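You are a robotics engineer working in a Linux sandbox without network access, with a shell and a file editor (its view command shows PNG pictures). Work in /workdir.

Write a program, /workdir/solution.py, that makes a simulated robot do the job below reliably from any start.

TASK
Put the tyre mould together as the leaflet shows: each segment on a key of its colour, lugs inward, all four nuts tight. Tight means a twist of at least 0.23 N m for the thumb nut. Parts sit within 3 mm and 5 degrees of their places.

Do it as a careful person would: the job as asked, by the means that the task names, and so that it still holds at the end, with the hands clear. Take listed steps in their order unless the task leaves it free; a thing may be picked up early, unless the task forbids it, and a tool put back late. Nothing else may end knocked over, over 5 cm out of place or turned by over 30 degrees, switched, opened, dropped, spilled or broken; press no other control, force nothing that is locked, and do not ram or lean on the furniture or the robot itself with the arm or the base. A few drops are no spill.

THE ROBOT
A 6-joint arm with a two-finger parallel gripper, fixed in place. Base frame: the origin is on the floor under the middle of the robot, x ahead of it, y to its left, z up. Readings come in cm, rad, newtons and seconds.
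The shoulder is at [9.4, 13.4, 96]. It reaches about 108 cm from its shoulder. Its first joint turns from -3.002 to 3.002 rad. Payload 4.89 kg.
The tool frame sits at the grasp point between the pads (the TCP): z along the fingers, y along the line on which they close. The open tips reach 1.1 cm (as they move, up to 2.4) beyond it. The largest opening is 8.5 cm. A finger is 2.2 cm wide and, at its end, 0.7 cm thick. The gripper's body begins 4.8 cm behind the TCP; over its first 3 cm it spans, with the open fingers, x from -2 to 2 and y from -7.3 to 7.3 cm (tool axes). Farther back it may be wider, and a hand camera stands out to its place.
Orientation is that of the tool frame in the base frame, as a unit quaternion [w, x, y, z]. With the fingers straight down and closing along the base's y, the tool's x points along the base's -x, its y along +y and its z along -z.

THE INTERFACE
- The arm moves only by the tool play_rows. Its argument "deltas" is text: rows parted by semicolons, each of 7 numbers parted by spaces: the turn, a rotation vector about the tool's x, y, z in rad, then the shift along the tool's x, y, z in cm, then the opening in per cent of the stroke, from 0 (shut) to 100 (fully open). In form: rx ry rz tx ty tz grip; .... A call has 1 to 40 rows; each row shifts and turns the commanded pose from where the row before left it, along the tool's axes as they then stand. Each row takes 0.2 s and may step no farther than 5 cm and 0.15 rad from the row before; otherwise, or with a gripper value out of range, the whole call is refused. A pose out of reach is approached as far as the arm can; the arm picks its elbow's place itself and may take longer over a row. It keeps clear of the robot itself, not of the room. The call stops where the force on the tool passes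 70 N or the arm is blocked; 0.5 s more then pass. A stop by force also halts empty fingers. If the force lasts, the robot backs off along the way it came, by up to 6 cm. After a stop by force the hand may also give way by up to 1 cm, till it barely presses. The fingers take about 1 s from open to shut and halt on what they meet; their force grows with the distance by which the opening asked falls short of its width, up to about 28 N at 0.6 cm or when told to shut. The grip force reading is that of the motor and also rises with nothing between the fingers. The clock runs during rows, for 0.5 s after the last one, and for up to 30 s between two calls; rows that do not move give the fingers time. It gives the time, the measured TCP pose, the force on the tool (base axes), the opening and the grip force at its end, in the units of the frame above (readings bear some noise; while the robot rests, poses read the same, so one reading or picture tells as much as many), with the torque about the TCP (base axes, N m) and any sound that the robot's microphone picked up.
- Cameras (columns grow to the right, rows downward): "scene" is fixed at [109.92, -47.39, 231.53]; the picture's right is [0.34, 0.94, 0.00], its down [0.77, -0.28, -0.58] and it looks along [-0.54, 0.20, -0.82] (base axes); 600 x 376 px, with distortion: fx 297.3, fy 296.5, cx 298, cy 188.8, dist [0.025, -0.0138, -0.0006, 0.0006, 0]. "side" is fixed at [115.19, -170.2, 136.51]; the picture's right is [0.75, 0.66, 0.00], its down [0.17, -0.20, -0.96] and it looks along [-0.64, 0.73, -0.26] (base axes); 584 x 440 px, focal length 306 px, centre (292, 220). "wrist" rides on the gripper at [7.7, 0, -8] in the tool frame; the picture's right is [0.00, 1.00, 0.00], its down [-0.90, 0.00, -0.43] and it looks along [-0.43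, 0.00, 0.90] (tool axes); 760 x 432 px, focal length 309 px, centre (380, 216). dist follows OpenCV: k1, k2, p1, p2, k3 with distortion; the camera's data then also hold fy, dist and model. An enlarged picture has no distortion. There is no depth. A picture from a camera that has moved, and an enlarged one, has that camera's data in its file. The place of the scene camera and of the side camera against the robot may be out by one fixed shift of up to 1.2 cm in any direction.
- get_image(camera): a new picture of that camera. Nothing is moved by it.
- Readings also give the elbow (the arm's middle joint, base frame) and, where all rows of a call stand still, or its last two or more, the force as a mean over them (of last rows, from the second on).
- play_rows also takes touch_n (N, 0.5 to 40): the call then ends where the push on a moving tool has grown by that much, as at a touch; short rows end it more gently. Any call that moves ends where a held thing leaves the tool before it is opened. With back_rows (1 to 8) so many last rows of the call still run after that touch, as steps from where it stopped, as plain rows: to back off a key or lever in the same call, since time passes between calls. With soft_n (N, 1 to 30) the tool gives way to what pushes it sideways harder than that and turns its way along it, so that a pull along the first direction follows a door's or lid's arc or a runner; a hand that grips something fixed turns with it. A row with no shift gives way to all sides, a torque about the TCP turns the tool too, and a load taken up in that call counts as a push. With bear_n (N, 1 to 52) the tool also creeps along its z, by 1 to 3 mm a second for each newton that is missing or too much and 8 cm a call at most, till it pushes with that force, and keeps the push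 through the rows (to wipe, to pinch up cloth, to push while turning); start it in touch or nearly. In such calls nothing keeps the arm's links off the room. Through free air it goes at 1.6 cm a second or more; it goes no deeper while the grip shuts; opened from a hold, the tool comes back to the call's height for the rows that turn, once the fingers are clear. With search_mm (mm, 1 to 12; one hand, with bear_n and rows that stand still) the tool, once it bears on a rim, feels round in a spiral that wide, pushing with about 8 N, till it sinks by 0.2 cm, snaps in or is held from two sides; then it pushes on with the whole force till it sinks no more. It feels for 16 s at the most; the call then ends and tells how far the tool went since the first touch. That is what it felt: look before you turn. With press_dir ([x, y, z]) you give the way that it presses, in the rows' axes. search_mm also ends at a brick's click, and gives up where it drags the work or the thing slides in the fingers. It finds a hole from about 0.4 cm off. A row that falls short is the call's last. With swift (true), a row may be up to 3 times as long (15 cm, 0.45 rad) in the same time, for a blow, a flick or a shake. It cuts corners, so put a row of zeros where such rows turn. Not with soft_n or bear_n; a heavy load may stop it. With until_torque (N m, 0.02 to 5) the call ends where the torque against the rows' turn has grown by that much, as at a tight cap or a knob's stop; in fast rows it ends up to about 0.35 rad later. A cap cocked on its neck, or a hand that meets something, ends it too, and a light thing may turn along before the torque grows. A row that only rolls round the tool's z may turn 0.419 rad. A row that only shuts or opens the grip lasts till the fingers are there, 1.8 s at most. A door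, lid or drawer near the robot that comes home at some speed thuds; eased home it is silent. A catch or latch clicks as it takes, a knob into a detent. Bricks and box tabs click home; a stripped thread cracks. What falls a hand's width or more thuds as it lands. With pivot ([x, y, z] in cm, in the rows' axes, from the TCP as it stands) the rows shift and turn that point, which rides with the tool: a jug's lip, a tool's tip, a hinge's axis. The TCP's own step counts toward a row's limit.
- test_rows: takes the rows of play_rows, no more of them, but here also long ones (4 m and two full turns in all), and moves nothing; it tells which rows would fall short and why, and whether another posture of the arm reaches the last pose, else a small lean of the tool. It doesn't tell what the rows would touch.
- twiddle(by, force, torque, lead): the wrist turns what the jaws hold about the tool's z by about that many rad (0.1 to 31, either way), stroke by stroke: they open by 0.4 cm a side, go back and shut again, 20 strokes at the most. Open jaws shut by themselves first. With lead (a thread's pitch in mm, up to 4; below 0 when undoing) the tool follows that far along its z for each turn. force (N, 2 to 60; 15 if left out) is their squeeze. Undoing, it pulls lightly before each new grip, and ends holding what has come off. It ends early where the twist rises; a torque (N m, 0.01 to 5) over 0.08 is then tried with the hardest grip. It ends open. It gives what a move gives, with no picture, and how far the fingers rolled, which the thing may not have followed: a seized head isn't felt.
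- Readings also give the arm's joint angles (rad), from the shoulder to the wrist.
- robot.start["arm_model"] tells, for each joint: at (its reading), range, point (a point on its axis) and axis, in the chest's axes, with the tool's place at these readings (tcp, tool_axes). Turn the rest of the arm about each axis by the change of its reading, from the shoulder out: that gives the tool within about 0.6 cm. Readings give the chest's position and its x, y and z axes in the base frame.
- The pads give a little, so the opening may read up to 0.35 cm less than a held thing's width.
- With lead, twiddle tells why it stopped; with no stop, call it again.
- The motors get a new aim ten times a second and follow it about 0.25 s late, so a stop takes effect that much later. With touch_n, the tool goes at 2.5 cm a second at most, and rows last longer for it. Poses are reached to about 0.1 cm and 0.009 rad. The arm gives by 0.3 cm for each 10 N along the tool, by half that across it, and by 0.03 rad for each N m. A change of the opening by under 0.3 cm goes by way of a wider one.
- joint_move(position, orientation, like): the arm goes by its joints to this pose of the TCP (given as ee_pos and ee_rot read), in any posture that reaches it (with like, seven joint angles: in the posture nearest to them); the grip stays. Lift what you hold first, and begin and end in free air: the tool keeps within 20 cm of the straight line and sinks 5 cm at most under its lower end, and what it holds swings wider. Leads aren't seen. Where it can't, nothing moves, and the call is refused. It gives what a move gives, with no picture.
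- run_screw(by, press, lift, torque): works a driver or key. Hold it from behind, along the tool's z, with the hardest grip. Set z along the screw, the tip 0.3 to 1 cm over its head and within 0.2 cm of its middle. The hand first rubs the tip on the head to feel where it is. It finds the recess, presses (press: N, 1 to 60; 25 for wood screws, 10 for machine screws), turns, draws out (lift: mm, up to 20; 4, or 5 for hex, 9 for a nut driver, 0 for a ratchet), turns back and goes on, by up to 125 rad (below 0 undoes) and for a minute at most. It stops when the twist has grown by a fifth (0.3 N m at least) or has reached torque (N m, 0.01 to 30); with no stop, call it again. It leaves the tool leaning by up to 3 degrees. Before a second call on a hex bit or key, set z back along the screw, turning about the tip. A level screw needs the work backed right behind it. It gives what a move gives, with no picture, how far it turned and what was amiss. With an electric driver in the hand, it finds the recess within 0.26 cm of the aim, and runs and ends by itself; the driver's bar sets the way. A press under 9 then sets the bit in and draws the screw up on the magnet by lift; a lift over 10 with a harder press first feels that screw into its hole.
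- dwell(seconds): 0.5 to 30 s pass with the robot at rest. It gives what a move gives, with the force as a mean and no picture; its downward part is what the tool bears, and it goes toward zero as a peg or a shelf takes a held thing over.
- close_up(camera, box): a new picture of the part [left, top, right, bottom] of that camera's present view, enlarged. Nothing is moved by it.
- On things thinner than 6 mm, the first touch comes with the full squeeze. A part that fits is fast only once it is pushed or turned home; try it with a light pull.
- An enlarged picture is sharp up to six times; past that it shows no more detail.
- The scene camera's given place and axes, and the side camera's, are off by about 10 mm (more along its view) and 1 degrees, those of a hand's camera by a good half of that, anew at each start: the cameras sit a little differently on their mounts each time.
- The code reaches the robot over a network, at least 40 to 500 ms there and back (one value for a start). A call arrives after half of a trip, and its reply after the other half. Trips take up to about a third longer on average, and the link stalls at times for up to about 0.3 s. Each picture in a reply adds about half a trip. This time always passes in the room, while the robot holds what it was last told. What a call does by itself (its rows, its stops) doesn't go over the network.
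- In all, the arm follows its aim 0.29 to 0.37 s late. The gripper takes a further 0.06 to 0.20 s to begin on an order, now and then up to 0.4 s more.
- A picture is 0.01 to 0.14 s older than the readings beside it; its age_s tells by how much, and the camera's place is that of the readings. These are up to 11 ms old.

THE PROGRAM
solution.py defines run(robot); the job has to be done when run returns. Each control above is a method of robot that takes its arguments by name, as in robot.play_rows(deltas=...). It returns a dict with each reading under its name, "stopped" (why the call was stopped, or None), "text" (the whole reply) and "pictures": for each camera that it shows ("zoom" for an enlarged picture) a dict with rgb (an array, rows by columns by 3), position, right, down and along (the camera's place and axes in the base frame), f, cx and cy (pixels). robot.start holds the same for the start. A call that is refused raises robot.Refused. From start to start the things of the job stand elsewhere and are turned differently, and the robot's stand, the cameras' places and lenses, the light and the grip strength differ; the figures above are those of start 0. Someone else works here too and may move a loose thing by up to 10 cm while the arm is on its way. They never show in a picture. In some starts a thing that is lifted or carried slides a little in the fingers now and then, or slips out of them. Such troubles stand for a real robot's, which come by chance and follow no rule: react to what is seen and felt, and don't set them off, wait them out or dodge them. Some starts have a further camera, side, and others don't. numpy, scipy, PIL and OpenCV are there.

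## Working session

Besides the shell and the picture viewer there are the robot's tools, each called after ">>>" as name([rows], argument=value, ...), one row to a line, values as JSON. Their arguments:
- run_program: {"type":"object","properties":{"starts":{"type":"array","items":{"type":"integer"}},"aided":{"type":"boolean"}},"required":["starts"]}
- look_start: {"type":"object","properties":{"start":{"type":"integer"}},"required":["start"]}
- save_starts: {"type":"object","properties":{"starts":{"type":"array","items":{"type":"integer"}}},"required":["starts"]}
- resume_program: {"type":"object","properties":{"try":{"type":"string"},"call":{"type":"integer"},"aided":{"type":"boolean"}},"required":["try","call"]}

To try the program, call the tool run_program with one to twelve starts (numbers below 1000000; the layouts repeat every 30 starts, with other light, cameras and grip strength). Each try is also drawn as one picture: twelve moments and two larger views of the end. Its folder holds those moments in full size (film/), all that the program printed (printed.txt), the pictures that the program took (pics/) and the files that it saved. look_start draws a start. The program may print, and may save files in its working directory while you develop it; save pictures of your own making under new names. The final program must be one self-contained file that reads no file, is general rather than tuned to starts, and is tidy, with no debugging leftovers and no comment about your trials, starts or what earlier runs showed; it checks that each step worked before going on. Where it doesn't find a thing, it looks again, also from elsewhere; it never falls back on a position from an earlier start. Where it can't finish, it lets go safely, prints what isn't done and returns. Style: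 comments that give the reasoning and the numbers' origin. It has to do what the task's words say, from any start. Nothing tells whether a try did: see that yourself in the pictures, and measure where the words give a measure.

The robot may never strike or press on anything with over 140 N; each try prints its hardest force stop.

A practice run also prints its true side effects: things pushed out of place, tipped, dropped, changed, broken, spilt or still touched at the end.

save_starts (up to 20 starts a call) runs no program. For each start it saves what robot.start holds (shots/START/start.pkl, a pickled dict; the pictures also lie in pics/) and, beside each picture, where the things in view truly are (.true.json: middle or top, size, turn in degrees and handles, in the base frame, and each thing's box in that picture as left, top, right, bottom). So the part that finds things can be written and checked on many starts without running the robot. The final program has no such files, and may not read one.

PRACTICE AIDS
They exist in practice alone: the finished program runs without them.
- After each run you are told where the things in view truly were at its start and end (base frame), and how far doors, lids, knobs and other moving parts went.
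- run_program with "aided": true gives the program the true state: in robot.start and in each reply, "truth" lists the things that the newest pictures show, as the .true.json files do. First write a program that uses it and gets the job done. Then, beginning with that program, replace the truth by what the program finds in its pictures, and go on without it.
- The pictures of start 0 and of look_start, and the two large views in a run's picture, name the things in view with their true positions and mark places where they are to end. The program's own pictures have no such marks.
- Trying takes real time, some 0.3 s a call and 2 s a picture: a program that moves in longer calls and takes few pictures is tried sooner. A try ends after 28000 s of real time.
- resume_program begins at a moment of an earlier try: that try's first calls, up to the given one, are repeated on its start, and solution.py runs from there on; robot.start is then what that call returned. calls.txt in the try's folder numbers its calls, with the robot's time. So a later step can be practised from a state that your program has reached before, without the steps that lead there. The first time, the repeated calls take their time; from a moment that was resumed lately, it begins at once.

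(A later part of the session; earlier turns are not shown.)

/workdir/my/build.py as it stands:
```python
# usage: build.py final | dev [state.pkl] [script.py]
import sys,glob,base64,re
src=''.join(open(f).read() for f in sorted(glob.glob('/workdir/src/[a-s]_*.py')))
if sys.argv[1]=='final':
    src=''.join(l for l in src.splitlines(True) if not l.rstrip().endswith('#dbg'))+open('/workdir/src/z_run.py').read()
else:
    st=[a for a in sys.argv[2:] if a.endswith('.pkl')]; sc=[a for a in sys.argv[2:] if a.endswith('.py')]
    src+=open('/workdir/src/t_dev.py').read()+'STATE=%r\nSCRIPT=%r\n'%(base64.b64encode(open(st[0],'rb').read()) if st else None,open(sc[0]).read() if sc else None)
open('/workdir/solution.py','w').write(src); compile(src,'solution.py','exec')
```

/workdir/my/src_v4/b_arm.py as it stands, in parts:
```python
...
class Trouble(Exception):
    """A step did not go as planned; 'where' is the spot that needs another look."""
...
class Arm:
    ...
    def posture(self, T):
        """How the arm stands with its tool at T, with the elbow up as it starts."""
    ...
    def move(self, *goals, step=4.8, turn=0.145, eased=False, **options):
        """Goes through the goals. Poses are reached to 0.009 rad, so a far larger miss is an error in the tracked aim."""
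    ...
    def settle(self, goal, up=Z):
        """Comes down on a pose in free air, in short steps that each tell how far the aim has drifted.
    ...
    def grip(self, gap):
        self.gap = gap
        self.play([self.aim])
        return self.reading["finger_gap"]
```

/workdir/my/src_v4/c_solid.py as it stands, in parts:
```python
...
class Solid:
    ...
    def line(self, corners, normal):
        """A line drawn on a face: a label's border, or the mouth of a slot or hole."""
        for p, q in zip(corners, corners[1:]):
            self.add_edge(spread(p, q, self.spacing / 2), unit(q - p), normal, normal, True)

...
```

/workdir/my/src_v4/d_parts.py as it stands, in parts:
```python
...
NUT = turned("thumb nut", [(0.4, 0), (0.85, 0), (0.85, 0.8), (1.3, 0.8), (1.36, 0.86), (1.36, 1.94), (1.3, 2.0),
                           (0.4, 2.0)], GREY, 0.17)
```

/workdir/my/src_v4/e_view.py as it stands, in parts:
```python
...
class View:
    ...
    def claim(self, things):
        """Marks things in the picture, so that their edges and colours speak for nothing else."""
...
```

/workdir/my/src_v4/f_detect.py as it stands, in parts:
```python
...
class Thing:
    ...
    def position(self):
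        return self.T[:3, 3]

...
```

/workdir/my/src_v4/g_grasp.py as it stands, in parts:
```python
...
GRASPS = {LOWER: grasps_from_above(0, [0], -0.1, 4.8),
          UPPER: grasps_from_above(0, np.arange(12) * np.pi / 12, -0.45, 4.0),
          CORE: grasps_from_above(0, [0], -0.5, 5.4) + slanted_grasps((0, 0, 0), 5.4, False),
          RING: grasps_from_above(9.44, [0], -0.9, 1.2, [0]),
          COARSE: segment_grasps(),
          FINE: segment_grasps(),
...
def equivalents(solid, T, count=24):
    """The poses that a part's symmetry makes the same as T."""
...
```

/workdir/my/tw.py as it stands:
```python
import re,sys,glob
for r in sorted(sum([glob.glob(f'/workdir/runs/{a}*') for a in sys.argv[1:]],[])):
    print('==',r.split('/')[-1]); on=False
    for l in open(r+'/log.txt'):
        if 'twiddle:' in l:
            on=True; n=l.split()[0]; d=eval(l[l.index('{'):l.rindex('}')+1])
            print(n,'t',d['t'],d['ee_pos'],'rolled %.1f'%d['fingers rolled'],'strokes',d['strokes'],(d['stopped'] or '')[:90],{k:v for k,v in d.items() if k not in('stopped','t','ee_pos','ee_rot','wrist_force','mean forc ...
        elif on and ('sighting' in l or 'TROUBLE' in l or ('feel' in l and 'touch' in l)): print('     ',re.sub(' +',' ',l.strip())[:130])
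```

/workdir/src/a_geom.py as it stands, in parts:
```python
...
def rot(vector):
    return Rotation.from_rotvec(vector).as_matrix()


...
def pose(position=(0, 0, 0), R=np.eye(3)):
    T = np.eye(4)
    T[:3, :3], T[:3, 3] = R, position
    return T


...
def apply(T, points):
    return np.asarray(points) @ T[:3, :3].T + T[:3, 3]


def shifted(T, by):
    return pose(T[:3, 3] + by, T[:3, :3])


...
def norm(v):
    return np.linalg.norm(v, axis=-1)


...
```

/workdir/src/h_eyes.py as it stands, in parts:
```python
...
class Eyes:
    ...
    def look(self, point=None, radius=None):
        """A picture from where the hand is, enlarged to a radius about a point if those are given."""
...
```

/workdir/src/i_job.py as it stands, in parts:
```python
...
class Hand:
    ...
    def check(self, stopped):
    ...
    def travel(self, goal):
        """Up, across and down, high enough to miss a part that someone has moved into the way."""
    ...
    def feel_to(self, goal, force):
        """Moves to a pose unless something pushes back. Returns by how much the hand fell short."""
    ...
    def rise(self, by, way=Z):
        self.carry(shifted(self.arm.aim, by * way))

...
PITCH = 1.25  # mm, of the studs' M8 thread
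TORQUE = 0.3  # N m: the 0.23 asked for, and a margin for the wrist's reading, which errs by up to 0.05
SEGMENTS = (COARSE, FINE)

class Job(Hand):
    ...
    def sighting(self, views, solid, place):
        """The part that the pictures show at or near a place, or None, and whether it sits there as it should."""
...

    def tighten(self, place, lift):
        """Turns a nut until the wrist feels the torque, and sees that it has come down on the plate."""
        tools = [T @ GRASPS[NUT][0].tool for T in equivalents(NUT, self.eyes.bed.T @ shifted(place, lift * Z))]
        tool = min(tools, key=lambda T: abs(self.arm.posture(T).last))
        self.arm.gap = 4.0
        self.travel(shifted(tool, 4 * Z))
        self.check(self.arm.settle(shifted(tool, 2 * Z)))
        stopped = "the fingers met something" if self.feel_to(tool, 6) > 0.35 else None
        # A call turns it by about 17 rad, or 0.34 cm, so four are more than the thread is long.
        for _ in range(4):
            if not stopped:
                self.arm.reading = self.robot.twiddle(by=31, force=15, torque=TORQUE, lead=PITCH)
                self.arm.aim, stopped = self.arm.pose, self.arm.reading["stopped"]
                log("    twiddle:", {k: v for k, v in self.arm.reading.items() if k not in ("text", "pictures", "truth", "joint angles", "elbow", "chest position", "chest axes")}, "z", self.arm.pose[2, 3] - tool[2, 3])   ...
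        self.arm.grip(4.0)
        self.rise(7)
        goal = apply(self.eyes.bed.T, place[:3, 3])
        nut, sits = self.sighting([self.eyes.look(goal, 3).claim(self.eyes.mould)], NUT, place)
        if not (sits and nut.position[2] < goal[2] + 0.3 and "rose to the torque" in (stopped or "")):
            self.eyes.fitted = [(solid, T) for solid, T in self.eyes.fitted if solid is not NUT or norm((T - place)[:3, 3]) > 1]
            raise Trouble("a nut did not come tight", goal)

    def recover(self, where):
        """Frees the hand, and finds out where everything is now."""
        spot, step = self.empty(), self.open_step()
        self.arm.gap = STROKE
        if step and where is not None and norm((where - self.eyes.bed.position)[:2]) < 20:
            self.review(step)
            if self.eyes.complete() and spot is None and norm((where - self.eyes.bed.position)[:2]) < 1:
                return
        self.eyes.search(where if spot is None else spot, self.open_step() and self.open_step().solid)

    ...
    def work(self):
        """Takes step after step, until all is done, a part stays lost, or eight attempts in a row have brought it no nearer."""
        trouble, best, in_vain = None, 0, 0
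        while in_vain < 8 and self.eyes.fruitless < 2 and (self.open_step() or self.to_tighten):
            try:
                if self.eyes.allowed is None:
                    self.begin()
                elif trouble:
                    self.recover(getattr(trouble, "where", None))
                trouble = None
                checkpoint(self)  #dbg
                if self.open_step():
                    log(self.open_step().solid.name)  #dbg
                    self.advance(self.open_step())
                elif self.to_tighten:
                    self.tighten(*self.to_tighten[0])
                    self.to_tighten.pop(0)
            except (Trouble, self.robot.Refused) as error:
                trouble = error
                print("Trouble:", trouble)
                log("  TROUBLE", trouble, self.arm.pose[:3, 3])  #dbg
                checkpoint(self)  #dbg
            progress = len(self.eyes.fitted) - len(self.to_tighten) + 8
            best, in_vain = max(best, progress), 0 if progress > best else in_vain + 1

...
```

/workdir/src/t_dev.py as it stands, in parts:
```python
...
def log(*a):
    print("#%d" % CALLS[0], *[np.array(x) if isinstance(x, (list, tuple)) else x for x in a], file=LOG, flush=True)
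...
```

```bash
cd /workdir; cat src/h_eyes.py
```

```text
# ----------------------------------------------------------------------------------------
# Looking at the bench
# ----------------------------------------------------------------------------------------
KEYS = 7.67 * heading(np.arange(8) * np.pi / 4) + 0.3 * Z
BED_THICKNESS, BOARD_THICKNESS = 1.8, 0.8
COUNTS = {RING: 1, UPPER: 1, LOWER: 1, CORE: 1, COARSE: 4, FINE: 4, BUSH: 4, NUT: 4}
GROUPS = ((RING,), (UPPER,), (LOWER,), (CORE,), (COARSE, FINE), (BUSH,), (NUT,))
SURE = 0.38  # in close pictures parts score 0.45 to 0.7, chance likenesses under 0.3
FLAT = (1.0, 1.0, 0.03, 0.001, 0.001, 0.1)


def find_keys(view, pixels_per_cm):
    """The bed's pose and its keys' pixels, from the octagon of red and blue spots; None if it isn't there."""
    small = cv2.GaussianBlur(view.rgb, (0, 0), 0.7)
    around = cv2.medianBlur(small.clip(0, 255).astype(np.uint8), int(2 * pixels_per_cm) * 2 + 1)
    a, b, _ = np.moveaxis(chroma(small) - chroma(around.astype(np.float32)), -1, 0)
    spots, slopes = [], []
    for mask in (a > 0.35, (a < -0.12) & (b < -0.25)):
        _, _, stats, centres = cv2.connectedComponentsWithStats(mask.astype(np.uint8))
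        area = stats[:, cv2.CC_STAT_AREA] / pixels_per_cm ** 2
        spots.append(centres[(area > 0.4) & (area < 6)] + 0.5)
        rays = np.column_stack([(spots[-1] - view.centre) / view.focal, np.ones(len(spots[-1]))]) @ view.camera[:3, :3].T
        slopes.append(rays / -rays[:, 2:])
    best = None
    # Any two red spots may be opposite keys; how far apart they look gives the bed's depth.
    for p, q in combinations(slopes[0], 2) if len(slopes[1]) else ():
        depth = 2 * KEYS[0, 0] / norm(p - q)
        bed = pose(view.eye + depth * (p + q) / 2 - 0.3 * Z, rot(azimuth(p - q) * Z))
        misses = [norm(view.eye + depth * slopes[k % 2] - key) for k, key in enumerate(apply(bed, KEYS))]
        count = sum(miss.min() < 0.9 for miss in misses)
        if count >= 7 and 0.6 < view.focal / depth / pixels_per_cm < 1.7 and (best is None or count > best[0]):
            best = count, bed, [spots[k % 2][miss.argmin()] for k, miss in enumerate(misses) if miss.min() < 0.9]
    return best and best[1:]


class Eyes:
    """Takes pictures with the hand camera, and keeps what is known of the bench."""

    def __init__(self, robot, arm):
        self.robot, self.arm = robot, arm
        self.mount, self.grey = np.eye(4), np.zeros(3)
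        self.bed = self.frame = self.cells = self.ground = self.allowed = self.free = self.floor = None
        self.loose, self.fitted = [], []
        self.ghosts = []  # parts that were not there when the hand came for them
        self.doubts, self.looks, self.unseen = [], [], None  # of the search under way
        self.surveys = self.rounds = self.fruitless = 0

    @property
    def bench(self):
        return self.bed.position[2] - BED_THICKNESS

    @property
    def mould(self):
        return [self.bed] + [Thing(solid, self.bed.T @ place) for solid, place in self.fitted]

    def relief(self, without=None):
        return self.ground.with_things([thing for thing in self.mould + self.loose if thing is not without])

    def look(self, point=None, radius=None):
        """A picture from where the hand is, enlarged to a radius about a point if those are given."""
        if point is None:
            picture = self.robot.get_image(camera="wrist")["pictures"]["wrist"]
        else:
            x, y, depth = apply(inv(self.arm.pose @ CAMERA @ self.mount), point)
            size = np.array([WIDTH, HEIGHT]) / 2
            half = size * np.clip(radius * FOCAL / depth / size[1], 1 / 6, 1)
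            centre = np.clip(size + FOCAL * np.array([x, y]) / depth, half, 2 * size - half)
            box = [int(value) for value in (*(centre - half), *(centre + half))]
            picture = self.robot.close_up(camera="wrist", box=box)["pictures"]["zoom"]
        return View(picture, self.arm.reading["finger_gap"], self.mount, self.grey)

    def go_and_face(self, point, yaw, pitch, distance):
        """Aims the camera at a point, which comes to lie just above the fingers in the picture.

        Where the arm can't take that view, it turns outward and leans: out for a far point, back for a near one."""
        outward = azimuth(point - self.arm.base)
        lean = 0.7 if norm((point - self.arm.base)[:2]) > 55 else -0.9
        for share in np.linspace(0, 1, 21):
            R = hand(yaw + share * wrap(outward - yaw), pitch + share * (lean - pitch))
            T = pose(point - R @ (CAMERA[:3, 3] + distance * rot(0.1 * Y) @ CAMERA[:3, 2]), R)
            for route in self.arm.routes(T) if self.arm.reaches(T) and self.keeps_in_front(T) else ():
                goals = [raised(waypoint, T[2, 3]) for waypoint in (self.arm.aim, *route, T)]
                if self.arm.can_follow(goals):
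                    stopped = self.arm.move(*goals, step=12, turn=0.4, swift=True)
                    if stopped:
                        raise Trouble(stopped)
                    return True
                log("    view not followable", share, len(route))  #dbg
        return False

    def keeps_in_front(self, tool):
        """The back of the bench has the leaflet on it and a shelf 60 cm over it; the wrist stays out of there."""
        if self.frame is None:
            return True
        tip, wrist = apply(inv(self.frame) @ tool, [0 * Z, -WRIST_TO_TCP * Z])
        return tip[0] < 22 and wrist[0] < (22 if wrist[2] > 40 else 30)

    def find_bed(self):
        """Looks down on the room round the robot, from ever wider angles, until the keys show."""
        start = self.arm.pose[:3, 3] - self.arm.base
        for turn in (0.4, -0.4, 1.2, -1.2, 0.8, 0.0, 2.0, -2.0):
            angle = azimuth(start) + turn
            self.arm.move(pose(self.arm.base + 50 * heading(angle) + start[2] * Z, hand(angle, -0.3)))
            view = self.look()
            for pixels_per_cm in (7, 4):
                found = find_keys(view, pixels_per_cm)
                if found:
                    return found[0]
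        raise Trouble("the bed was not found")

    def calibrate(self, bed):
        """Sees the bed from four sides, and solves for the camera's true mount and the bed's pose together."""
        views, sightings = [], []
        for yaw, pitch, distance in ((-1.7, 0, 26), (0, -0.35, 28), (0.9, 0.35, 28), (1.9, 0, 26)):
            self.go_and_face(bed[:3, 3], azimuth(bed[:3, 3] - self.arm.base) + yaw, pitch, distance)
            view = self.look(bed[:3, 3], 13.5)
            views.append(view)
            found = find_keys(view, view.focal / distance)
            if found:
                seen = pose(found[0][:3, 3], rot(wrap(azimuth(found[0][:3, 0]) - azimuth(bed[:3, 0]), np.pi / 2) * Z) @ bed[:3, :3])
                keys = view.project(apply(seen, KEYS))[0]
                sightings += [(view, KEYS[norm(keys - spot).argmin()], spot) for spot in found[1]]
        if len(sightings) < 21:
            raise Trouble("the keys were not seen from enough sides")

        def adjust(step):
            mount = self.mount @ pose(step[4:7], rot(step[7:]))
            for view in views:
                view.set_mount(mount)
            return mount, pose(bed[:3, 3] + step[:3], rot(step[3] * Z) @ bed[:3, :3])

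        def misses(step):
            moved = adjust(step)[1]
            return np.concatenate([view.project(apply(moved, key))[0] - spot for view, key, spot in sightings])

        self.mount, bed = adjust(least_squares(misses, np.zeros(10), loss="soft_l1").x)
        for reach in CLOSE_FIT + (0.02, 0.02):
            H, g = np.eye(10), np.zeros(10)
            for view, points, motion, error, votes, sigma in matches(views, BED, bed, reach):
                local = motion @ view.camera[:3, :3]
                J = np.column_stack([motion, np.cross(points - bed[:3, 3], motion)[:, 2],
                                     -local, -np.cross(apply(view.to_camera, points), local)])
                H, g = H + J.T * (votes / sigma ** 2) @ J, g + J.T * (votes / sigma ** 2) @ error
            self.mount, bed = adjust(np.linalg.solve(H, g))
        if fit(views, BED, bed, [0.03], FLAT)[1] < 0.35:
            raise Trouble("the camera could not be calibrated")
        plain = apply(bed, 4 * heading(np.arange(40.0)))
        self.grey = np.median(np.vstack([chroma(view.rgb[view.pixels(plain)[:2]]) for view in views[1:2]]), 0)
        self.bed = Thing(BED, bed)
        # The bed stands square to the bench, whose front is the side that faces the robot.
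        toward = azimuth(bed[:3, 3] - self.arm.base)
        self.frame = pose(bed[:3, 3] - BED_THICKNESS * Z, rot((toward + wrap(azimuth(bed[:3, 0]) - toward, np.pi / 2)) * Z))
        across, along = np.mgrid[-36:39:CELL, -69:72:CELL]
        self.cells = apply(self.frame, np.dstack([across, along, 0 * along]))

    def survey(self):
        """Pictures of the whole bench from two rows of places 36 cm above it, a little elsewhere each time."""
        views, offset = [], (0, 5, -5)[self.surveys % 3]
        self.surveys += 1
        for across, along in ((-13, 14), (-13, 41), (12, 41), (12, 14), (12, -13), (12, -40), (-13, -40), (-13, -13)):
            point = apply(self.frame, (across + offset / 2, along + offset, 0))
            self.go_and_face(point, azimuth(self.frame[:3, 0]), -0.25, 36)
            views.append(self.look())
        return views

    def look_round(self, point):
        """Enlarged pictures of a spot from three sides, a little different ones each time."""
        self.rounds += 1
        outward = azimuth(point - self.arm.base) + 0.3 * np.sin(self.rounds)
        sides = ((-1.3, -0.05), (0.0, -0.4), (1.3, 0.05))[::(-1) ** self.rounds]
        return [self.look(point, 13) for yaw, pitch in sides if self.go_and_face(point, outward + yaw, pitch, 30)]

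    def follow_bed(self, views):
        """The bed stands loose, so a part that caught on it may have dragged it: a pose that fits clearly better is taken."""
        starts = [shifted(self.bed.T, shift) @ pose(R=rot(turn * Z)) for shift in (0 * Z, *2 * heading(QUARTERS)) for turn in (-0.08, 0.08)]
        T, score = max((fit(views, BED, start, (1.2, 0.9, 0.6) + WIDE_FIT, FLAT) for start in starts), key=lambda pair: pair[1])
        log("    bed: moved", T[:3, 3] - self.bed.position, "%.1f deg" % np.degrees(rotvec(T[:3, :3] @ self.bed.T[:3, :3].T)[2]), "score %.2f for %.2f" % (score, fit(views, BED, self.bed.T, WIDE_FIT[-1:], FLAT)[1]))  #dbg
        if score > 1.3 * fit(views, BED, self.bed.T, WIDE_FIT[-1:], FLAT)[1] + 0.03:
            self.bed.T = shifted(T, (self.bed.position - T[:3, 3]) * Z)

    def missing(self, solid):
        return COUNTS[solid] - sum(thing.solid is solid for thing in self.mould + self.loose)

    def within(self, point, radius):
        return norm((self.cells - point)[..., :2]) < radius

    def strike_off(self, views, things):
        """Forgets the parts that the pictures no longer show in their places."""
        for thing in things:
            near = best_views(views, thing.position)
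            if len(near) > 1 and judge(near, thing.solid, thing.T, 0.12) < 0.15:
                log("  gone", thing.solid.name, thing.position)  #dbg
                self.loose.remove(thing)

    def take_stock(self, views, allowed, least, groups=GROUPS, thorough=0):
        """Adds the missing parts that the pictures show, the big ones first.

        Thorough, it also looks for them on top of what is known (1), and leaning in any way (2)."""
        for view in views:
            view.margin = -0.8 if thorough else 500
            view.claim(self.mould + self.loose)
        for kinds in groups:
            wanted, found = {solid: self.missing(solid) for solid in kinds}, []
            for solid in [solid for solid in kinds if wanted[solid] > 0]:
                rests = any_rests(solid) if thorough > 1 else RESTS[solid]
                seeds = find_seeds(views, solid, rests, self.cells, allowed, self.relief() if thorough else self.ground)
                found += follow_up(views, solid, seeds, 20 if thorough > 1 else 6)
            found = [thing for thing in found if (allowed & self.within(thing.position, 0.6)).any()
                     and not any(map(thing.overlaps, self.mould + self.loose))]
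            for thing in found:
                thing.score -= 0.1 * sum(map(thing.resembles, self.ghosts))
            chosen = choose(found, wanted, least)
            self.loose += chosen
            for thing in chosen: log("  found", thing.solid.name, thing.position, "tilt %.0f score %.2f" % (np.degrees(tilt(thing.T)), thing.score), "thorough" * thorough)  #dbg
            for view in views:
                view.claim(chosen)
            self.doubts += choose([thing for thing in found if not any(map(thing.overlaps, chosen))], wanted, 0.27)
            for thing in choose([t for t in found if not any(map(t.overlaps, chosen))], {s: 1 for s in kinds}, 0.25): log("    (not)", thing.solid.name, thing.position, "tilt %.0f score %.2f" % (np.degrees(tilt(thing.T)), thing.score))  #dbg

    def unexplained(self, views):
        """Cells over which most views see neither bench nor board nor a known part."""
        for view in views:
            view.margin = 500
            view.claim(self.mould + self.loose)
        blobs, inside = np.zeros(self.allowed.shape, bool), ~grown(~self.allowed, 1.8)
        for height in (0.3, 1.8, 4.2):
            counts = colour_counts(views, self.ground.under(self.cells) + height * Z)
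            blobs |= opened(inside & (counts[..., :WOOD].sum(2) > 0.7 * counts.sum(2)), 0.5)
        return blobs

    def complete(self):
        return all(self.missing(solid) <= 0 for solid in COUNTS)

    def examine(self, spot, suspect=0):
        """Looks closely round a spot, and brings the list of loose parts up to date there.

        What stays unexplained is kept for a second go, and so is everything within 'suspect' of the spot."""
        views, region = self.look_round(spot * (1, 1, 0) + (self.bench + 2) * Z), self.allowed & self.within(spot, 12)
        log("  look at", spot[:2], len(views))  #dbg
        self.unseen &= ~self.within(spot, 10)
        self.strike_off(views, [thing for thing in self.loose if norm((thing.position - spot)[:2]) < 10])
        self.take_stock(views, region, SURE)
        if not self.complete():
            odd = grown(self.unexplained(views), 2.5) | self.within(spot, suspect)
            self.looks.append(([view.source for view in views], region, region & odd))

    def scour(self, interest):
        """Examines the cells of interest until nothing is missing, those near the bed first."""
        interest = interest * np.exp(-(norm(self.cells - self.bed.position) / 45) ** 2)
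        while not self.complete() and (interest * self.unseen).any():
            best = ndimage.gaussian_filter(interest * self.unseen, 4 / CELL).argmax()
            self.examine(self.cells.reshape(-1, 3)[best])
            interest = interest * ~self.covered()

    def rummage(self):
        """Goes through the close pictures again, for parts that lie on others or lean in some odd way."""
        for thorough in (1, 2):
            for sources, *regions in self.looks:
                if not self.complete() and regions[thorough - 1].any():
                    self.take_stock([View(*source) for source in sources], regions[thorough - 1], SURE, thorough=thorough)
        self.looks = []

    def search(self, point=None, needed=None, views=None):
        """Looks for the missing parts: near a point, then wherever something unknown shows, then everywhere."""
        self.doubts, self.looks, self.unseen = [], [], self.allowed.copy()
        if point is not None:
            self.examine(point, 12)
            self.rummage()
        if self.complete():
            return
        if views is None:
            views = self.survey()
            self.strike_off(views, list(self.loose))
        self.take_stock(views, self.allowed, 0.35, GROUPS[:3])
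        # Each blob counts the same, however large, or glare on the bench would outweigh a nut.
        patches, _ = ndimage.label(self.unexplained(views))
        self.scour((patches > 0) / np.bincount(patches.ravel())[patches])
        self.take_stock(views, self.allowed, 0.55)
        hints = [thing for thing in self.doubts if self.missing(thing.solid)] + [self.bed]
        self.scour(np.any([self.within(thing.position, 1) for thing in hints], 0))
        self.rummage()
        if needed is not None and not self.has(needed):
            # The best of the doubtful is worth a try, off the bed, since the hand looks again before it grips.
            doubts = [thing for thing in self.doubts if not self.over_bed(thing)
                      and not any(map(thing.overlaps, self.mould + self.loose))]
            self.loose += choose(doubts, {solid: solid is needed for solid in COUNTS}, 0.3)
        if needed is not None and not self.has(needed):
            self.examine(self.bed.position, 12)
            self.scour(self.allowed)
            self.rummage()
            self.fruitless += not self.has(needed)

    def has(self, solid):
        return any(thing.solid is solid for thing in self.loose)

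    def over_bed(self, thing):
        """True if some of a thing is more than 0.7 cm inside the edge of the bed, which is 22 cm square."""
        return (np.abs(apply(inv(self.bed.T), thing.cloud) - 10 * Z).max(1) < 10.3).any()

    def covered(self):
        """Cells under, or close beside, the known parts."""
        return self.relief().under(self.cells, 4)[..., 2] > self.ground.under(self.cells, 4)[..., 2] + 0.3

    def free_spots(self, thing, count=4):
        """Spots of bare bench near a thing and near the robot, with room for it and for the open hand."""
        relief = self.relief(without=thing)
        flat = relief.heights[relief.cells(self.cells)] < self.bench + 0.1
        room = CELL * ndimage.distance_transform_edt(flat)
        room *= self.free & self.within(self.arm.base, 85) & ~self.within(thing.position, 5)
        spots = self.cells[room >= min(max(thing.solid.radius + 2, 6), room.max())]
        chosen = []
        while len(spots) and len(chosen) < count:
            chosen.append(spots[(norm(spots - thing.position) + norm(spots - self.arm.base)).argmin()])
            spots = spots[norm(spots - chosen[-1]) > 10]
        return chosen

    def map_bench(self, views):
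        """Maps the bench and what else is on it: two boards, the leaflet, rags."""
        counts = colour_counts(views, self.cells + 0.4 * Z)
        wood, board = (counts[..., colour] > 0.5 * counts.sum(2) for colour in (WOOD, BOARD))
        corners = cv2.convexHull(cv2.findNonZero(opened(wood, 1.5).astype(np.uint8)))
        on_bench = cv2.fillConvexPoly(np.zeros(wood.shape, np.uint8), corners, 1) > 0
        heights = np.zeros(wood.shape, np.float32)
        # Parts hide some of each board, so it is taken as the rectangle round its blue.
        board = opened(board, 0.6)
        patches, count = ndimage.label(grown(board, 2.5))
        for patch in (board & (patches == k + 1) for k in range(count)):
            if patch.sum() * CELL ** 2 > 150:
                corners = cv2.boxPoints(cv2.minAreaRect(cv2.findNonZero(patch.astype(np.uint8))))
                cv2.fillConvexPoly(heights, np.round(corners).astype(int), BOARD_THICKNESS)
        self.set_ground(heights)
        self.take_stock(views, on_bench, 0.3, GROUPS[:3])
        # Whatever else is wide and hides the bench is clutter; the leaflet's drawings must not pass for parts.
        counts = colour_counts(views, self.cells + 0.4 * Z)
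        hidden = counts[..., WOOD:].sum(2) <= 0.2 * counts.sum(2)
        floor = ~on_bench & ((self.cells - self.bed.position) @ self.frame[:3, 0] < 0)
        core = ~opened(~opened(hidden & ~floor, 5), 8)
        wide = grown(core, 4) & (heights == 0)
        # A square of 7.5 cm fits into the leaflet's corners, but not into a part that lies against its foot.
        clutter = wide & (core | ndimage.binary_opening(wide & ~opened(~hidden, 1.2), np.ones((25, 25))))
        self.set_ground(np.maximum(heights, on_bench * np.minimum(CELL * ndimage.distance_transform_edt(clutter), 10)))
        self.allowed = grown(on_bench, 0.6) & ~grown(clutter, 0.6) & self.within(self.arm.base, 103)
        self.allowed[:, [0, -1]] = False
        self.free, self.floor = ~grown(~on_bench | wide, 5) & ~grown(floor, 9), self.cells[floor]

    def set_ground(self, heights):
        """Carries heights over the bench from the cells' grid to the relief's."""
        self.ground = Relief(self.bed.position, None)
        y, x = np.mgrid[:Relief.SIZE, :Relief.SIZE] * Relief.STEP + self.ground.corner[::-1, None, None]
        local = (np.dstack([x, y, 0 * x]) - self.cells[0, 0]) @ self.frame[:3, 1::-1]
        heights = cv2.remap(heights.astype(np.float32), (local / CELL).astype(np.float32), None, cv2.INTER_NEAREST)
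        self.ground.heights = heights + np.float32(self.bench)
```

```bash
cd /workdir; ls -t runs | head -12; for r in $(ls -t runs | head -4); do echo == $r; cut -c1-170 runs/$r/printed.txt | head -70; done
```

```text
039_start10
038_start10
037_start0
036_start0
035_start0
034_start0
033_start0
032_start0
031_start0
030_start0
029_start0
028_start0
== 039_start10
(-58.0, 81.8)
roll -0.10 x 30 limit 0.03: went -3.00 T 0.01 gap 4.24 nut (-58.0, 81.8) 
roll -0.03 x 30 limit 0.02: went -0.90 T -0.02 gap 4.24 nut (-58.0, 81.8) 
roll -0.05 x 20 limit None: went -0.99 T -0.01 gap 2.73 nut (-22.0, 81.8) 
roll -0.05 x 10 limit None: went -0.17 T 0.02 gap 2.73 nut (-10.0, 81.8) 
roll 0.03 x 25 limit 0.05: went 0.25 T -0.03 gap 2.71 nut (-23.0, 81.8) stopped in row 10: the torque grew by the amount asked; the commanded 
roll 0.03 x 25 limit 0.1: went 0.23 T -0.01 gap 2.71 nut (-36.0, 81.8) stopped in row 9: the torque grew by the amount asked; the commanded p
roll 0.03 x 25 limit 0.15: went 0.23 T -0.12 gap 2.72 nut (-48.0, 81.8) stopped in row 9: the torque grew by the amount asked; the commanded p
roll 0.03 x 25 limit 0.2: went 0.04 T -0.11 gap 2.69 nut (-50.0, 81.8) stopped in row 3: the torque grew by the amount asked; the commanded p
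roll 0.03 x 25 limit 0.24: went 0.04 T -0.13 gap 2.73 nut (-52.0, 81.8) stopped in row 3: the torque grew by the amount asked; the commanded p
roll 0.03 x 25 limit 0.27: went 0.06 T -0.08 gap 2.74 nut (-55.0, 81.8) stopped in row 3: the torque grew by the amount asked; the commanded p
roll 0.03 x 25 limit 0.3: went 0.01 T -0.02 gap 2.7 nut (-55.0, 81.8) stopped in row 3: the torque grew by the amount asked; the commanded p
roll 0.03 x 25 limit 0.33: went 0.74 T 0.14 gap 2.82 nut (-57.0, 81.8) 
(-57.0, 81.8)
(-57.0, 81.8)
real 125 cpu 2 robot 1286 MB 339
== 038_start10
tip over bed 5.859244866731899 last 1.9958228483039366 [8.09 8.02 8.23]
   hold [-0.03 -0.03 -0.01 -0.02  0.    0.   -0.03  0.   -0.05  0.  ] mean -0.017
   hold [0.   0.01 0.03 0.01] mean 0.013
first gap 2.72 grip 22.3 F [0.2, 0.5, -0.7] 
   0.01:0.18 0.03:0.12 0.06:0.14 0.07:0.14 0.10:0.10 0.11:0.12 0.14:0.11 0.16:0.11 0.18:0.11 0.20:0.05 0.22:0.05 0.24:0.03 0.26:-0.04 0.28:0.07
   hold [ 0.02  0.04  0.01 -0.03 -0.02 -0.03 -0.09 -0.05] mean -0.019
on gap 2.79 grip 22.7 F [0.7, 0.1, -0.2] 
   0.12:0.20 0.23:0.19 0.36:0.10 0.49:-0.04 0.59:0.24 0.72:0.23 0.84:0.14 0.96:0.14 1.08:0.09 1.20:0.23 1.32:0.18 1.44:0.11 1.56:0.02 1.67:0.26 1.80:0.20 1.92:0.15
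   hold [-0.04  0.04 -0.01  0.09  0.   -0.07 -0.07 -0.02] mean -0.010
undo gap 2.69 grip 23.0 F [-2.6, 0.7, -0.1] 
   -0.01:-0.16 -0.04:-0.13 -0.06:-0.13 -0.08:-0.13 -0.10:-0.12 -0.12:-0.12 -0.14:-0.08 -0.16:-0.12 -0.17:-0.07 -0.20:-0.04 -0.22:-0.03 -0.24:0.01 -0.26:-0.01 -0.28:-0.03 
redo gap 2.69 grip 23.2 F [-0.1, -0.4, 0.1] 
   0.01:0.18 0.03:0.29 0.05:0.26 0.07:0.27 0.09:0.25 0.11:0.31 0.13:0.21 0.15:0.27 0.17:0.26 0.19:0.19 0.21:0.22 0.23:0.20 0.25:0.17 0.27:0.11 0.29:0.15 0.32:0.12 0.33:0.
   hold [0.24 0.08 0.13 0.09 0.06 0.07 0.11 0.09] mean 0.109
t: 1350.3
ee_pos: [45.96, 20.41, 84.11]
ee_rot: [-0.005, 0.156, 0.988, 0.002]
wrist_force: [1.3, -0.2, 0.6]
mean force: [-0.49, -0.21, 0.28]
ft_torque: [-0.08, -0.05, 0.1]
finger_gap: 2.69
gripper_force: 22.7
joint angles: [0.166, 0.168, 0.0, 2.255, 2.414, 1.564, 0.478]
elbow: [13.19, 1.88, 138.05]
chest position: [0.0, 0.0, 96.0]
chest axes: [[1.0, 0.0, 0.0], [0.0, 1.0, 0.0], [0.0, 0.0, 1.0]]
real 276 cpu 3 robot 1338 MB 339
== 037_start0
True
#453     bed: moved [ 0.   -0.02 -0.01] -0.0 deg score 0.31 for 0.30
#453     sighting: closing ring off [-0.04  0.18  2.18] turned [-10.66  -3.28   3.33] score 0.71 judged 0.60
#460     feel: short 0.16 [ 0.03  0.03 -0.16] F [-0.2 -0.2  1.1] 
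#463     feel: short 0.53 [ 0.   -0.03 -0.53] F [-1.4  0.1  0. ] touch
#474     bed: moved [ 0.   -0.02 -0.02] 0.0 deg score 0.39 for 0.40
#474     sighting: closing ring off [-0.07  0.08  0.04] turned [ 0.3  -0.14  0.02] score 0.76 judged 0.57

real 47 cpu 13 robot 664 MB 339
== 036_start0
released RING [-0.1  0. ] underside 0.00 [0] segs [78.0] gap 2.03 F [0.5, 0.3, 0.0] [-0.01, 0.03, -0.01]
seen [ 0.1  -0.07  0.06] tilt 1.0 score 0.78
real 10 cpu 4 robot 633 MB 339
```

```bash
cd /workdir; grep -h "twiddle:" runs/*/log.txt | grep -o "'stopped': [^:]*: " | sed "s/, 't'.*//" | sort | uniq -c | cut -c1-250; grep -h "twiddle:" runs/021_start5/log.txt | head -4 | cut -c1-520; python3 my/tw.py 021_start5 021_start10 | cut -c1-170 | head -70; ls runs/021_start10/state6* runs/021_start5/state4*
```

```text
     45 'stopped': 'the twist at the wrist rose to the torque asked for'
     69 'stopped': None
#599     twiddle: {'stopped': None, 't': 1145.7, 'ee_pos': [49.46, 23.93, 84.3], 'ee_rot': [0.0, 0.925, 0.38, -0.001], 'wrist_force': [-0.6, -0.3, -0.4], 'mean force': [-0.2, -0.06, 0.07], 'ft_torque': [-0.01, 0.0, -0.02], 'finger_gap': 4.15, 'gripper_force': 0.1, 'fingers rolled': 18.326, 'strokes': 7} z -0.3315294192644984
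#600     twiddle: {'stopped': None, 't': 1209.3, 'ee_pos': [49.5, 23.95, 84.1], 'ee_rot': [0.001, 0.926, 0.379, -0.002], 'wrist_force': [-0.7, -0.6, 0.3], 'mean force': [0.09, 0.0, -0.2], 'ft_torque': [-0.03, 0.01, -0.02], 'finger_gap': 4.15, 'gripper_force': 0.0, 'fingers rolled': 15.708, 'strokes': 6} z -0.5315294192645013
#601     twiddle: {'stopped': 'the twist at the wrist rose to the torque asked for', 't': 1244.4, 'ee_pos': [49.46, 23.91, 84.1], 'ee_rot': [0.005, -0.413, 0.911, -0.001], 'wrist_force': [0.1, -0.4, 0.1], 'mean force': [-0.14, 0.15, 0.06], 'ft_torque': [0.0, 0.01, 0.01], 'finger_gap': 4.15, 'gripper_force': 0.0, 'fingers rolled': 3.979, 'strokes': 4} z -0.5315294192645013
#631     twiddle: {'stopped': 'the twist at the wrist rose to the torque asked for', 't': 1323.5, 'ee_pos': [49.49, 23.97, 84.68], 'ee_rot': [0.001, 0.112, 0.994, 0.0], 'wrist_force': [0.6, 0.1, -1.2], 'mean force': [-0.12, 0.1, 0.03], 'ft_torque': [-0.04, -0.02, 0.0], 'finger_gap': 4.19, 'gripper_force': 0.1, 'fingers rolled': 3.002, 'strokes': 5} z 0.04847058073551125
== 021_start10
#644 t 1072.6 [45.95, 20.45, 84.47] rolled 18.5 strokes 7  
#645 t 1134.2 [45.98, 20.42, 84.17] rolled 15.7 strokes 6  
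#646 t 1203.3 [45.97, 20.37, 84.13] rolled 7.9 strokes 8  
#647 t 1269.2 [45.95, 20.42, 84.03] rolled 16.4 strokes 6  
      #650 sighting: thumb nut off [-0.01 0.01 0.06] turned [-0.06 -0. 0. ] score 0.55 judged 0.54
      #650 TROUBLE a nut did not come tight [45.92 20.36 90.97]
      #660 sighting: thumb nut off [-0.01 0.01 0.1 ] turned [ 0.12 -0.2 0.01] score 0.60 judged 0.63
#677 t 1366.2 [45.95, 20.44, 84.43] rolled 11.0 strokes 7  
#678 t 1428.2 [45.97, 20.43, 84.39] rolled 7.4 strokes 8  
#679 t 1500.5 [45.97, 20.42, 84.32] rolled 9.9 strokes 9  
#680 t 1573.1 [45.97, 20.39, 84.34] rolled 9.0 strokes 9 the twist at the wrist rose to the torque asked for 
      #683 sighting: thumb nut off [ 0.02 -0.02 0.09] turned [ 0.1 -0.01 0. ] score 0.54 judged 0.46
#691 t 1650.2 [45.93, 43.18, 84.52] rolled 18.3 strokes 7  
#692 t 1711.6 [45.92, 43.18, 84.33] rolled 15.7 strokes 6  
#693 t 1782.4 [45.94, 43.21, 84.2] rolled 9.5 strokes 8  
#694 t 1858.2 [45.95, 43.24, 84.17] rolled 9.5 strokes 10 the twist at the wrist rose to the torque asked for 
      #697 sighting: thumb nut off [-0.03 0.04 0.12] turned [-0.06 0.02 -0. ] score 0.60 judged 0.58
#705 t 1936.3 [57.34, 31.81, 84.56] rolled 18.3 strokes 7  
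#706 t 1998.0 [57.37, 31.82, 84.24] rolled 15.7 strokes 6  
#707 t 2064.5 [57.44, 31.85, 84.11] rolled 12.6 strokes 7  
#708 t 2139.4 [57.36, 31.81, 84.0] rolled 11.0 strokes 8  
      #711 sighting: thumb nut off [-0.01 0.03 0.14] turned [0.01 0.08 0.01] score 0.59 judged 0.60
      #711 TROUBLE a nut did not come tight [57.43 31.71 91.05]
      #721 sighting: thumb nut off [0.02 0. 0.04] turned [-0.09 0.03 0. ] score 0.64 judged 0.63
#738 t 2237.2 [57.35, 31.77, 84.59] rolled 15.2 strokes 6  
#739 t 2312.3 [57.42, 31.87, 84.67] rolled 9.2 strokes 8  
#740 t 2372.9 [57.37, 31.87, 84.64] rolled 7.3 strokes 8  
#741 t 2442.4 [57.4, 31.85, 84.62] rolled 5.7 strokes 8 the twist at the wrist rose to the torque asked for 
      #744 sighting: thumb nut off [-0.02 -0.04 0.13] turned [-0.06 0.05 -0. ] score 0.62 judged 0.55
#752 t 2519.5 [34.56, 31.81, 84.48] rolled 18.3 strokes 7  
#753 t 2580.8 [34.56, 31.81, 84.27] rolled 15.7 strokes 6  
#754 t 2643.9 [34.57, 31.82, 84.16] rolled 8.6 strokes 7 the twist at the wrist rose to the torque asked for 
      #757 sighting: thumb nut off [0.02 0.04 0.14] turned [0.08 0.02 0. ] score 0.61 judged 0.55
#765 t 2735.0 [46.03, 20.44, 83.97] rolled 12.6 strokes 9  
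#766 t 2797.5 [45.99, 20.4, 83.92] rolled 7.8 strokes 8  
#767 t 2866.6 [45.96, 20.45, 83.7] rolled 10.0 strokes 9  
#768 t 2890.7 [45.99, 20.44, 83.71] rolled 1.1 strokes 3 the twist at the wrist rose to the torque asked for 
      #771 sighting: thumb nut off [ 0.02 -0.05 0.1 ] turned [0.04 0.03 0. ] score 0.63 judged 0.55
#779 t 2965.6 [46.01, 43.28, 84.08] rolled 5.2 strokes 8  
#780 t 3015.4 [45.96, 43.2, 84.03] rolled 5.4 strokes 7 the twist at the wrist rose to the torque asked for 
      #783 sighting: thumb nut off [ 0.01 -0.02 0.07] turned [ 0.1 0.03 -0. ] score 0.55 judged 0.46
#791 t 3108.5 [57.37, 31.8, 83.84] rolled 14.1 strokes 9  
#792 t 3179.0 [57.38, 31.83, 83.51] rolled 13.6 strokes 8  
#793 t 3239.9 [57.36, 31.82, 83.37] rolled 7.3 strokes 7  
#794 t 3314.8 [57.45, 31.78, 83.21] rolled 9.4 strokes 10  
      #797 sighting: thumb nut off [-0.04 0.01 0.11] turned [ 0.01 -0.02 -0.01] score 0.64 judged 0.60
      #797 TROUBLE a nut did not come tight [57.51 31.74 90.41]
      #807 sighting: thumb nut off [-0. -0.02 0.07] turned [-0.15 0.06 -0.01] score 0.59 judged 0.60
#824 t 3390.3 [57.37, 31.79, 83.94] rolled 8.3 strokes 5 the twist at the wrist rose to the torque asked for 
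      #827 sighting: thumb nut off [0.01 0.03 0.15] turned [ 0.06 0. -0. ] score 0.58 judged 0.56
#835 t 3417.8 [34.59, 31.82, 84.05] rolled 0.3 strokes 2 the twist at the wrist rose to the torque asked for 
      #838 sighting: thumb nut off [ 0.02 -0. 0.05] turned [ 0.04 -0.02 0. ] score 0.58 judged 0.48
== 021_start5
#599 t 1145.7 [49.46, 23.93, 84.3] rolled 18.3 strokes 7  
#600 t 1209.3 [49.5, 23.95, 84.1] rolled 15.7 strokes 6  
#601 t 1244.4 [49.46, 23.91, 84.1] rolled 4.0 strokes 4 the twist at the wrist rose to the torque asked for 
      #604 sighting: thumb nut off [ 0.13 -0.08 0.34] turned [-1.51 -1.47 0.09] score 0.65 judged 0.52
      #604 TROUBLE a nut did not come tight [49.5 23.91 91.17]
      #614 sighting: thumb nut off [0.02 0.01 0.05] turned [-0.04 0.07 0. ] score 0.65 judged 0.66
#631 t 1323.5 [49.49, 23.97, 84.68] rolled 3.0 strokes 5 the twist at the wrist rose to the torque asked for 
      #634 sighting: thumb nut off [-0.02 -0.02 0.17] turned [-0.16 0.01 0.01] score 0.60 judged 0.56
#642 t 1403.5 [49.47, 46.76, 84.44] rolled 18.3 strokes 7  
#643 t 1466.3 [49.5, 46.77, 84.19] rolled 15.7 strokes 6  
#644 t 1524.7 [49.48, 46.75, 84.12] rolled 6.1 strokes 7 the twist at the wrist rose to the torque asked for 
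      #647 sighting: thumb nut off [0.01 0.02 0.06] turned [-0.05 -0.01 0. ] score 0.61 judged 0.54
#655 t 1604.7 [60.89, 35.31, 84.38] rolled 18.2 strokes 7  
#656 t 1667.5 [60.89, 35.35, 84.16] rolled 15.7 strokes 6  
#657 t 1742.8 [60.9, 35.35, 84.01] rolled 9.4 strokes 9  
#658 t 1779.3 [60.94, 35.35, 83.96] rolled 3.1 strokes 5 the twist at the wrist rose to the torque asked for 
runs/021_start10/state613.pkl
runs/021_start10/state636.pkl
runs/021_start10/state650.pkl
runs/021_start10/state669.pkl
runs/021_start10/state683.pkl
runs/021_start10/state697.pkl
runs/021_start5/state421.pkl
runs/021_start5/state442.pkl
runs/021_start5/state463.pkl
runs/021_start5/state484.pkl
```

```bash
cd /workdir; cp -r src my/src_v5; python3 - <<'E'
s=open('src/i_job.py').read()
a=s.index('    def tighten(self, place, lift):'); b=s.index('    def recover(self, where):')
s=s[:a]+'''    def wring(self, torque):
        """Grips the nut under the hand and turns it slowly, by up to two flats. True if the twist grew by 'torque'."""
        # Going back by whole flats makes room in the wrist and keeps the pads square on the nut.
        flats = np.round(self.arm.posture(self.arm.aim).last / NUT_FLAT) + 1
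        self.check(self.arm.move(self.arm.aim @ pose(R=rot(-flats * NUT_FLAT * Z))))
        self.arm.grip(0)
        stopped = self.arm.move(self.arm.aim @ pose(R=rot(2 * NUT_FLAT * Z)), turn=0.03, until_torque=torque)
        log("    wring %.2f: last %.2f" % (torque, self.arm.reading["joint angles"][-1]), "back", flats, "gap", self.arm.reading["finger_gap"], "grip", self.arm.reading["gripper_force"], "F", self.arm.reading["wrist_force"], self.arm.reading["ft_torque"], (stopped or "")[:40])  #dbg
        self.arm.grip(NUT_OPENING)
        return "torque grew" in (stopped or "")

    def run_down(self):
        """Spins the nut under the hand down its stud. True once it stands up to the twist asked for."""
        # A call turns it by about 17 rad, or 0.34 cm, so five are more than the thread is long.
        for _ in range(5):
            if self.wring(TIGHT):
                return True
            self.arm.reading = self.robot.twiddle(by=31, force=15, torque=TIGHT / 2, lead=PITCH)
            self.arm.aim = self.arm.pose
            log("    twiddle:", {k: v for k, v in self.arm.reading.items() if k not in ("text", "pictures", "truth", "joint angles", "elbow", "chest position", "chest axes")})  #dbg
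        return self.wring(TIGHT)

    def tighten(self, place, lift):
        """Turns a nut until the wrist feels the torque, and sees that it has come down on the plate."""
        tools = [T @ GRASPS[NUT][0].tool for T in equivalents(NUT, self.eyes.bed.T @ shifted(place, lift * Z))]
        tool = min(tools, key=lambda T: abs(self.arm.posture(T).last))
        self.arm.gap = NUT_OPENING
        self.travel(shifted(tool, 4 * Z))
        self.check(self.arm.settle(shifted(tool, 2 * Z)))
        tight = self.feel_to(tool, 6) < 0.35 and self.run_down()
        if tight:
            self.wring(FIRM)
        self.rise(7)
        goal = apply(self.eyes.bed.T, place[:3, 3])
        nut, sits = self.sighting([self.eyes.look(goal, 3).claim(self.eyes.mould)], NUT, place)
        # A nut that has jammed where the thread begins stands 0.8 cm high.
        if not (tight and sits and nut.position[2] < goal[2] + 0.5):
            self.eyes.fitted = [(solid, T) for solid, T in self.eyes.fitted if solid is not NUT or norm((T - place)[:3, 3]) > 1]
            raise Trouble("a nut did not come tight", goal)

'''+s[b:]
s=s.replace('''TORQUE = 0.3  # N m: the 0.23 asked for, and a margin for the wrist's reading, which errs by up to 0.05
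''','''NUT_FLAT, NUT_OPENING = np.pi / 6, 4.1  # a nut's head has twelve sides and is 2.8 cm wide
# N m. The first is just over the 0.23 asked for, and has to be felt. The second is a margin: a weak grip slips before it.
TIGHT, FIRM = 0.24, 0.35
''')
s=s.replace('''                    self.tighten(*self.to_tighten[0])
                    self.to_tighten.pop(0)
''','''                    # A nut that gives trouble waits at the end of the line.
                    self.to_tighten.append(self.to_tighten.pop(0))
                    self.tighten(*self.to_tighten[-1])
                    self.to_tighten.pop()
''')
open('src/i_job.py','w').write(s)
E
cat > my/s_x.py <<'E'
arm = job.arm; arm.reading = robot.r.start; arm.aim = arm.pose; bed = job.eyes.bed.T; arm.gap = 4.1
def nuts():
    t = robot.get_image(camera="wrist").get("truth"); return [(x["centre"][:2], x["yaw"], x["centre"][2]) for x in t if "nut" in x["name"]]
print(nuts())
arm.reading = robot.twiddle(by=-9, force=28, lead=-1.25); arm.aim = arm.pose; print(arm.reading["stopped"], arm.reading["fingers rolled"], arm.reading["finger_gap"]); arm.grip(4.1)
print(nuts())
job.rise(7)
w = job.wring
def wring(t):
    r = w(t); print("wring", t, r, nuts(), arm.reading["t"]); return r
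job.wring = wring
place = job.to_tighten[0][0]
for lift in (0.3, 0, 0):
    job.tighten(place, lift); print("done", arm.reading["t"])
E
python3 my/build.py dev runs/021_start10/state636.pkl my/s_x.py
```

```text
(no output)
```

>>> resume_program(try="021_start10", call=646, aided=true)

```text
start 10: the program ran to its end; ended at 1399 s after 68 calls; force stops 0; side effects: none; picture: runs/040_start10/film.png
truly, at the start (base frame, cm): keyed bed middle [46.0, 31.8, 78.4], turned -45.0 degrees; lower sidewall plate middle [74.2, 11.6, 75.9], turned -45.0 degrees; bead core middle [19.1, 32.5, 75.6], turned 134.0 degrees; closing ring middle [74.2, 11.6, 76.0], turned -45.0 degrees; upper sidewall plate middle [29.0, 69.4, 76.4], turned 99.0 degrees; coarse tread segment middle [8.3, 58.6, 76.9], turned -58.0 degrees; fine tread segment middle [39.0, 12.0, 76.2], turned -14.0 degrees; coarse tread segment middle [17.7, 52.1, 77.0], turned -180.0 degrees; fine tread segment middle [68.4, -2.2, 77.0], turned -45.0 degrees; coarse tread segment middle [5.9, 49.2, 77.0], turned -54.0 degrees; fine tread segment middle [67.7, -15.3, 76.2], turned -36.0 degrees; coarse tread segment middle [16.0, 40.5, 77.0], turned 45.0 degrees; fine tread segment middle [74.3, -9.0, 76.2], turned -26.0 degrees; distance bush middle [63.6, 33.6, 76.2], turned -87.0 degrees; distance bush middle [32.4, 48.6, 77.0], turned -166.0 degrees; distance bush middle [30.2, 25.1, 76.2], turned 41.0 degrees
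truly, at the end (base frame, cm): keyed bed middle [46.0, 31.8, 78.4], turned -45.0 degrees; closing ring middle [45.9, 31.9, 77.0], turned -16.0 degrees; upper sidewall plate middle [46.0, 31.9, 81.5], turned 45.0 degrees; coarse tread segment middle [51.1, 26.7, 78.0], turned -135.0 degrees; fine tread segment middle [46.0, 24.7, 78.0], turned -180.0 degrees; coarse tread segment middle [40.9, 26.7, 78.0], turned 135.0 degrees; fine tread segment middle [53.2, 31.8, 78.0], turned -90.0 degrees; fine tread segment middle [38.8, 31.8, 78.0], turned 90.0 degrees; distance bush middle [57.3, 31.8, 78.0], turned -98.0 degrees; distance bush middle [46.0, 43.2, 78.0], turned -127.0 degrees; distance bush middle [45.9, 20.4, 78.0], turned -83.0 degrees; thumb nut middle [46.0, 20.4, 81.8], turned -59.0 degrees; thumb nut middle [57.4, 31.8, 82.6], turned 91.0 degrees; thumb nut middle [46.0, 43.2, 82.6], turned 168.0 degrees; closing ring board middle [66.5, 10.6, 74.8], turned -45.0 degrees; leaflet middle [70.6, 49.9, 87.3], turned -47.0 degrees
[([46.0, 20.4], -58.0, 81.8), ([57.4, 31.8], 91.0, 82.6), ([46.0, 43.2], 168.0, 82.6)]
None -9.006 4.17
[([46.0, 20.4], 95.0, 82.0), ([34.6, 31.8], -106.0, 82.6), ([57.4, 31.8], 91.0, 82.6), ([46.0, 43.2], 168.0, 82.6)]
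wring 0.24 False [([46.0, 20.4], 32.0, 82.0), ([57.4, 31.8], 91.0, 82.6), ([46.0, 43.2], 168.0, 82.6)] 1274.0
wring 0.24 True [([46.0, 20.4], -52.0, 81.8), ([57.4, 31.8], 91.0, 82.6), ([46.0, 43.2], 168.0, 82.6)] 1320.0
wring 0.35 False [([46.0, 20.4], -56.0, 81.8), ([57.4, 31.8], 91.0, 82.6), ([46.0, 43.2], 168.0, 82.6)] 1335.5
done 1337.3
wring 0.24 True [([46.0, 20.4], -56.0, 81.8), ([57.4, 31.8], 91.0, 82.6), ([46.0, 43.2], 168.0, 82.6)] 1352.6
wring 0.35 False [([46.0, 20.4], -58.0, 81.8), ([57.4, 31.8], 91.0, 82.6), ([46.0, 43.2], 168.0, 82.6)] 1365.9
done 1367.6
wring 0.24 True [([46.0, 20.4], -58.0, 81.8), ([57.4, 31.8], 91.0, 82.6), ([46.0, 43.2], 168.0, 82.6)] 1382.9
wring 0.35 False [([46.0, 20.4], -59.0, 81.8), ([57.4, 31.8], 91.0, 82.6), ([46.0, 43.2], 168.0, 82.6)] 1396.8
done 1398.6
real 266 cpu 3 robot 1399 MB 339
```

```bash
cd /workdir; python3 my/build.py dev
```

```text
(no output)
```

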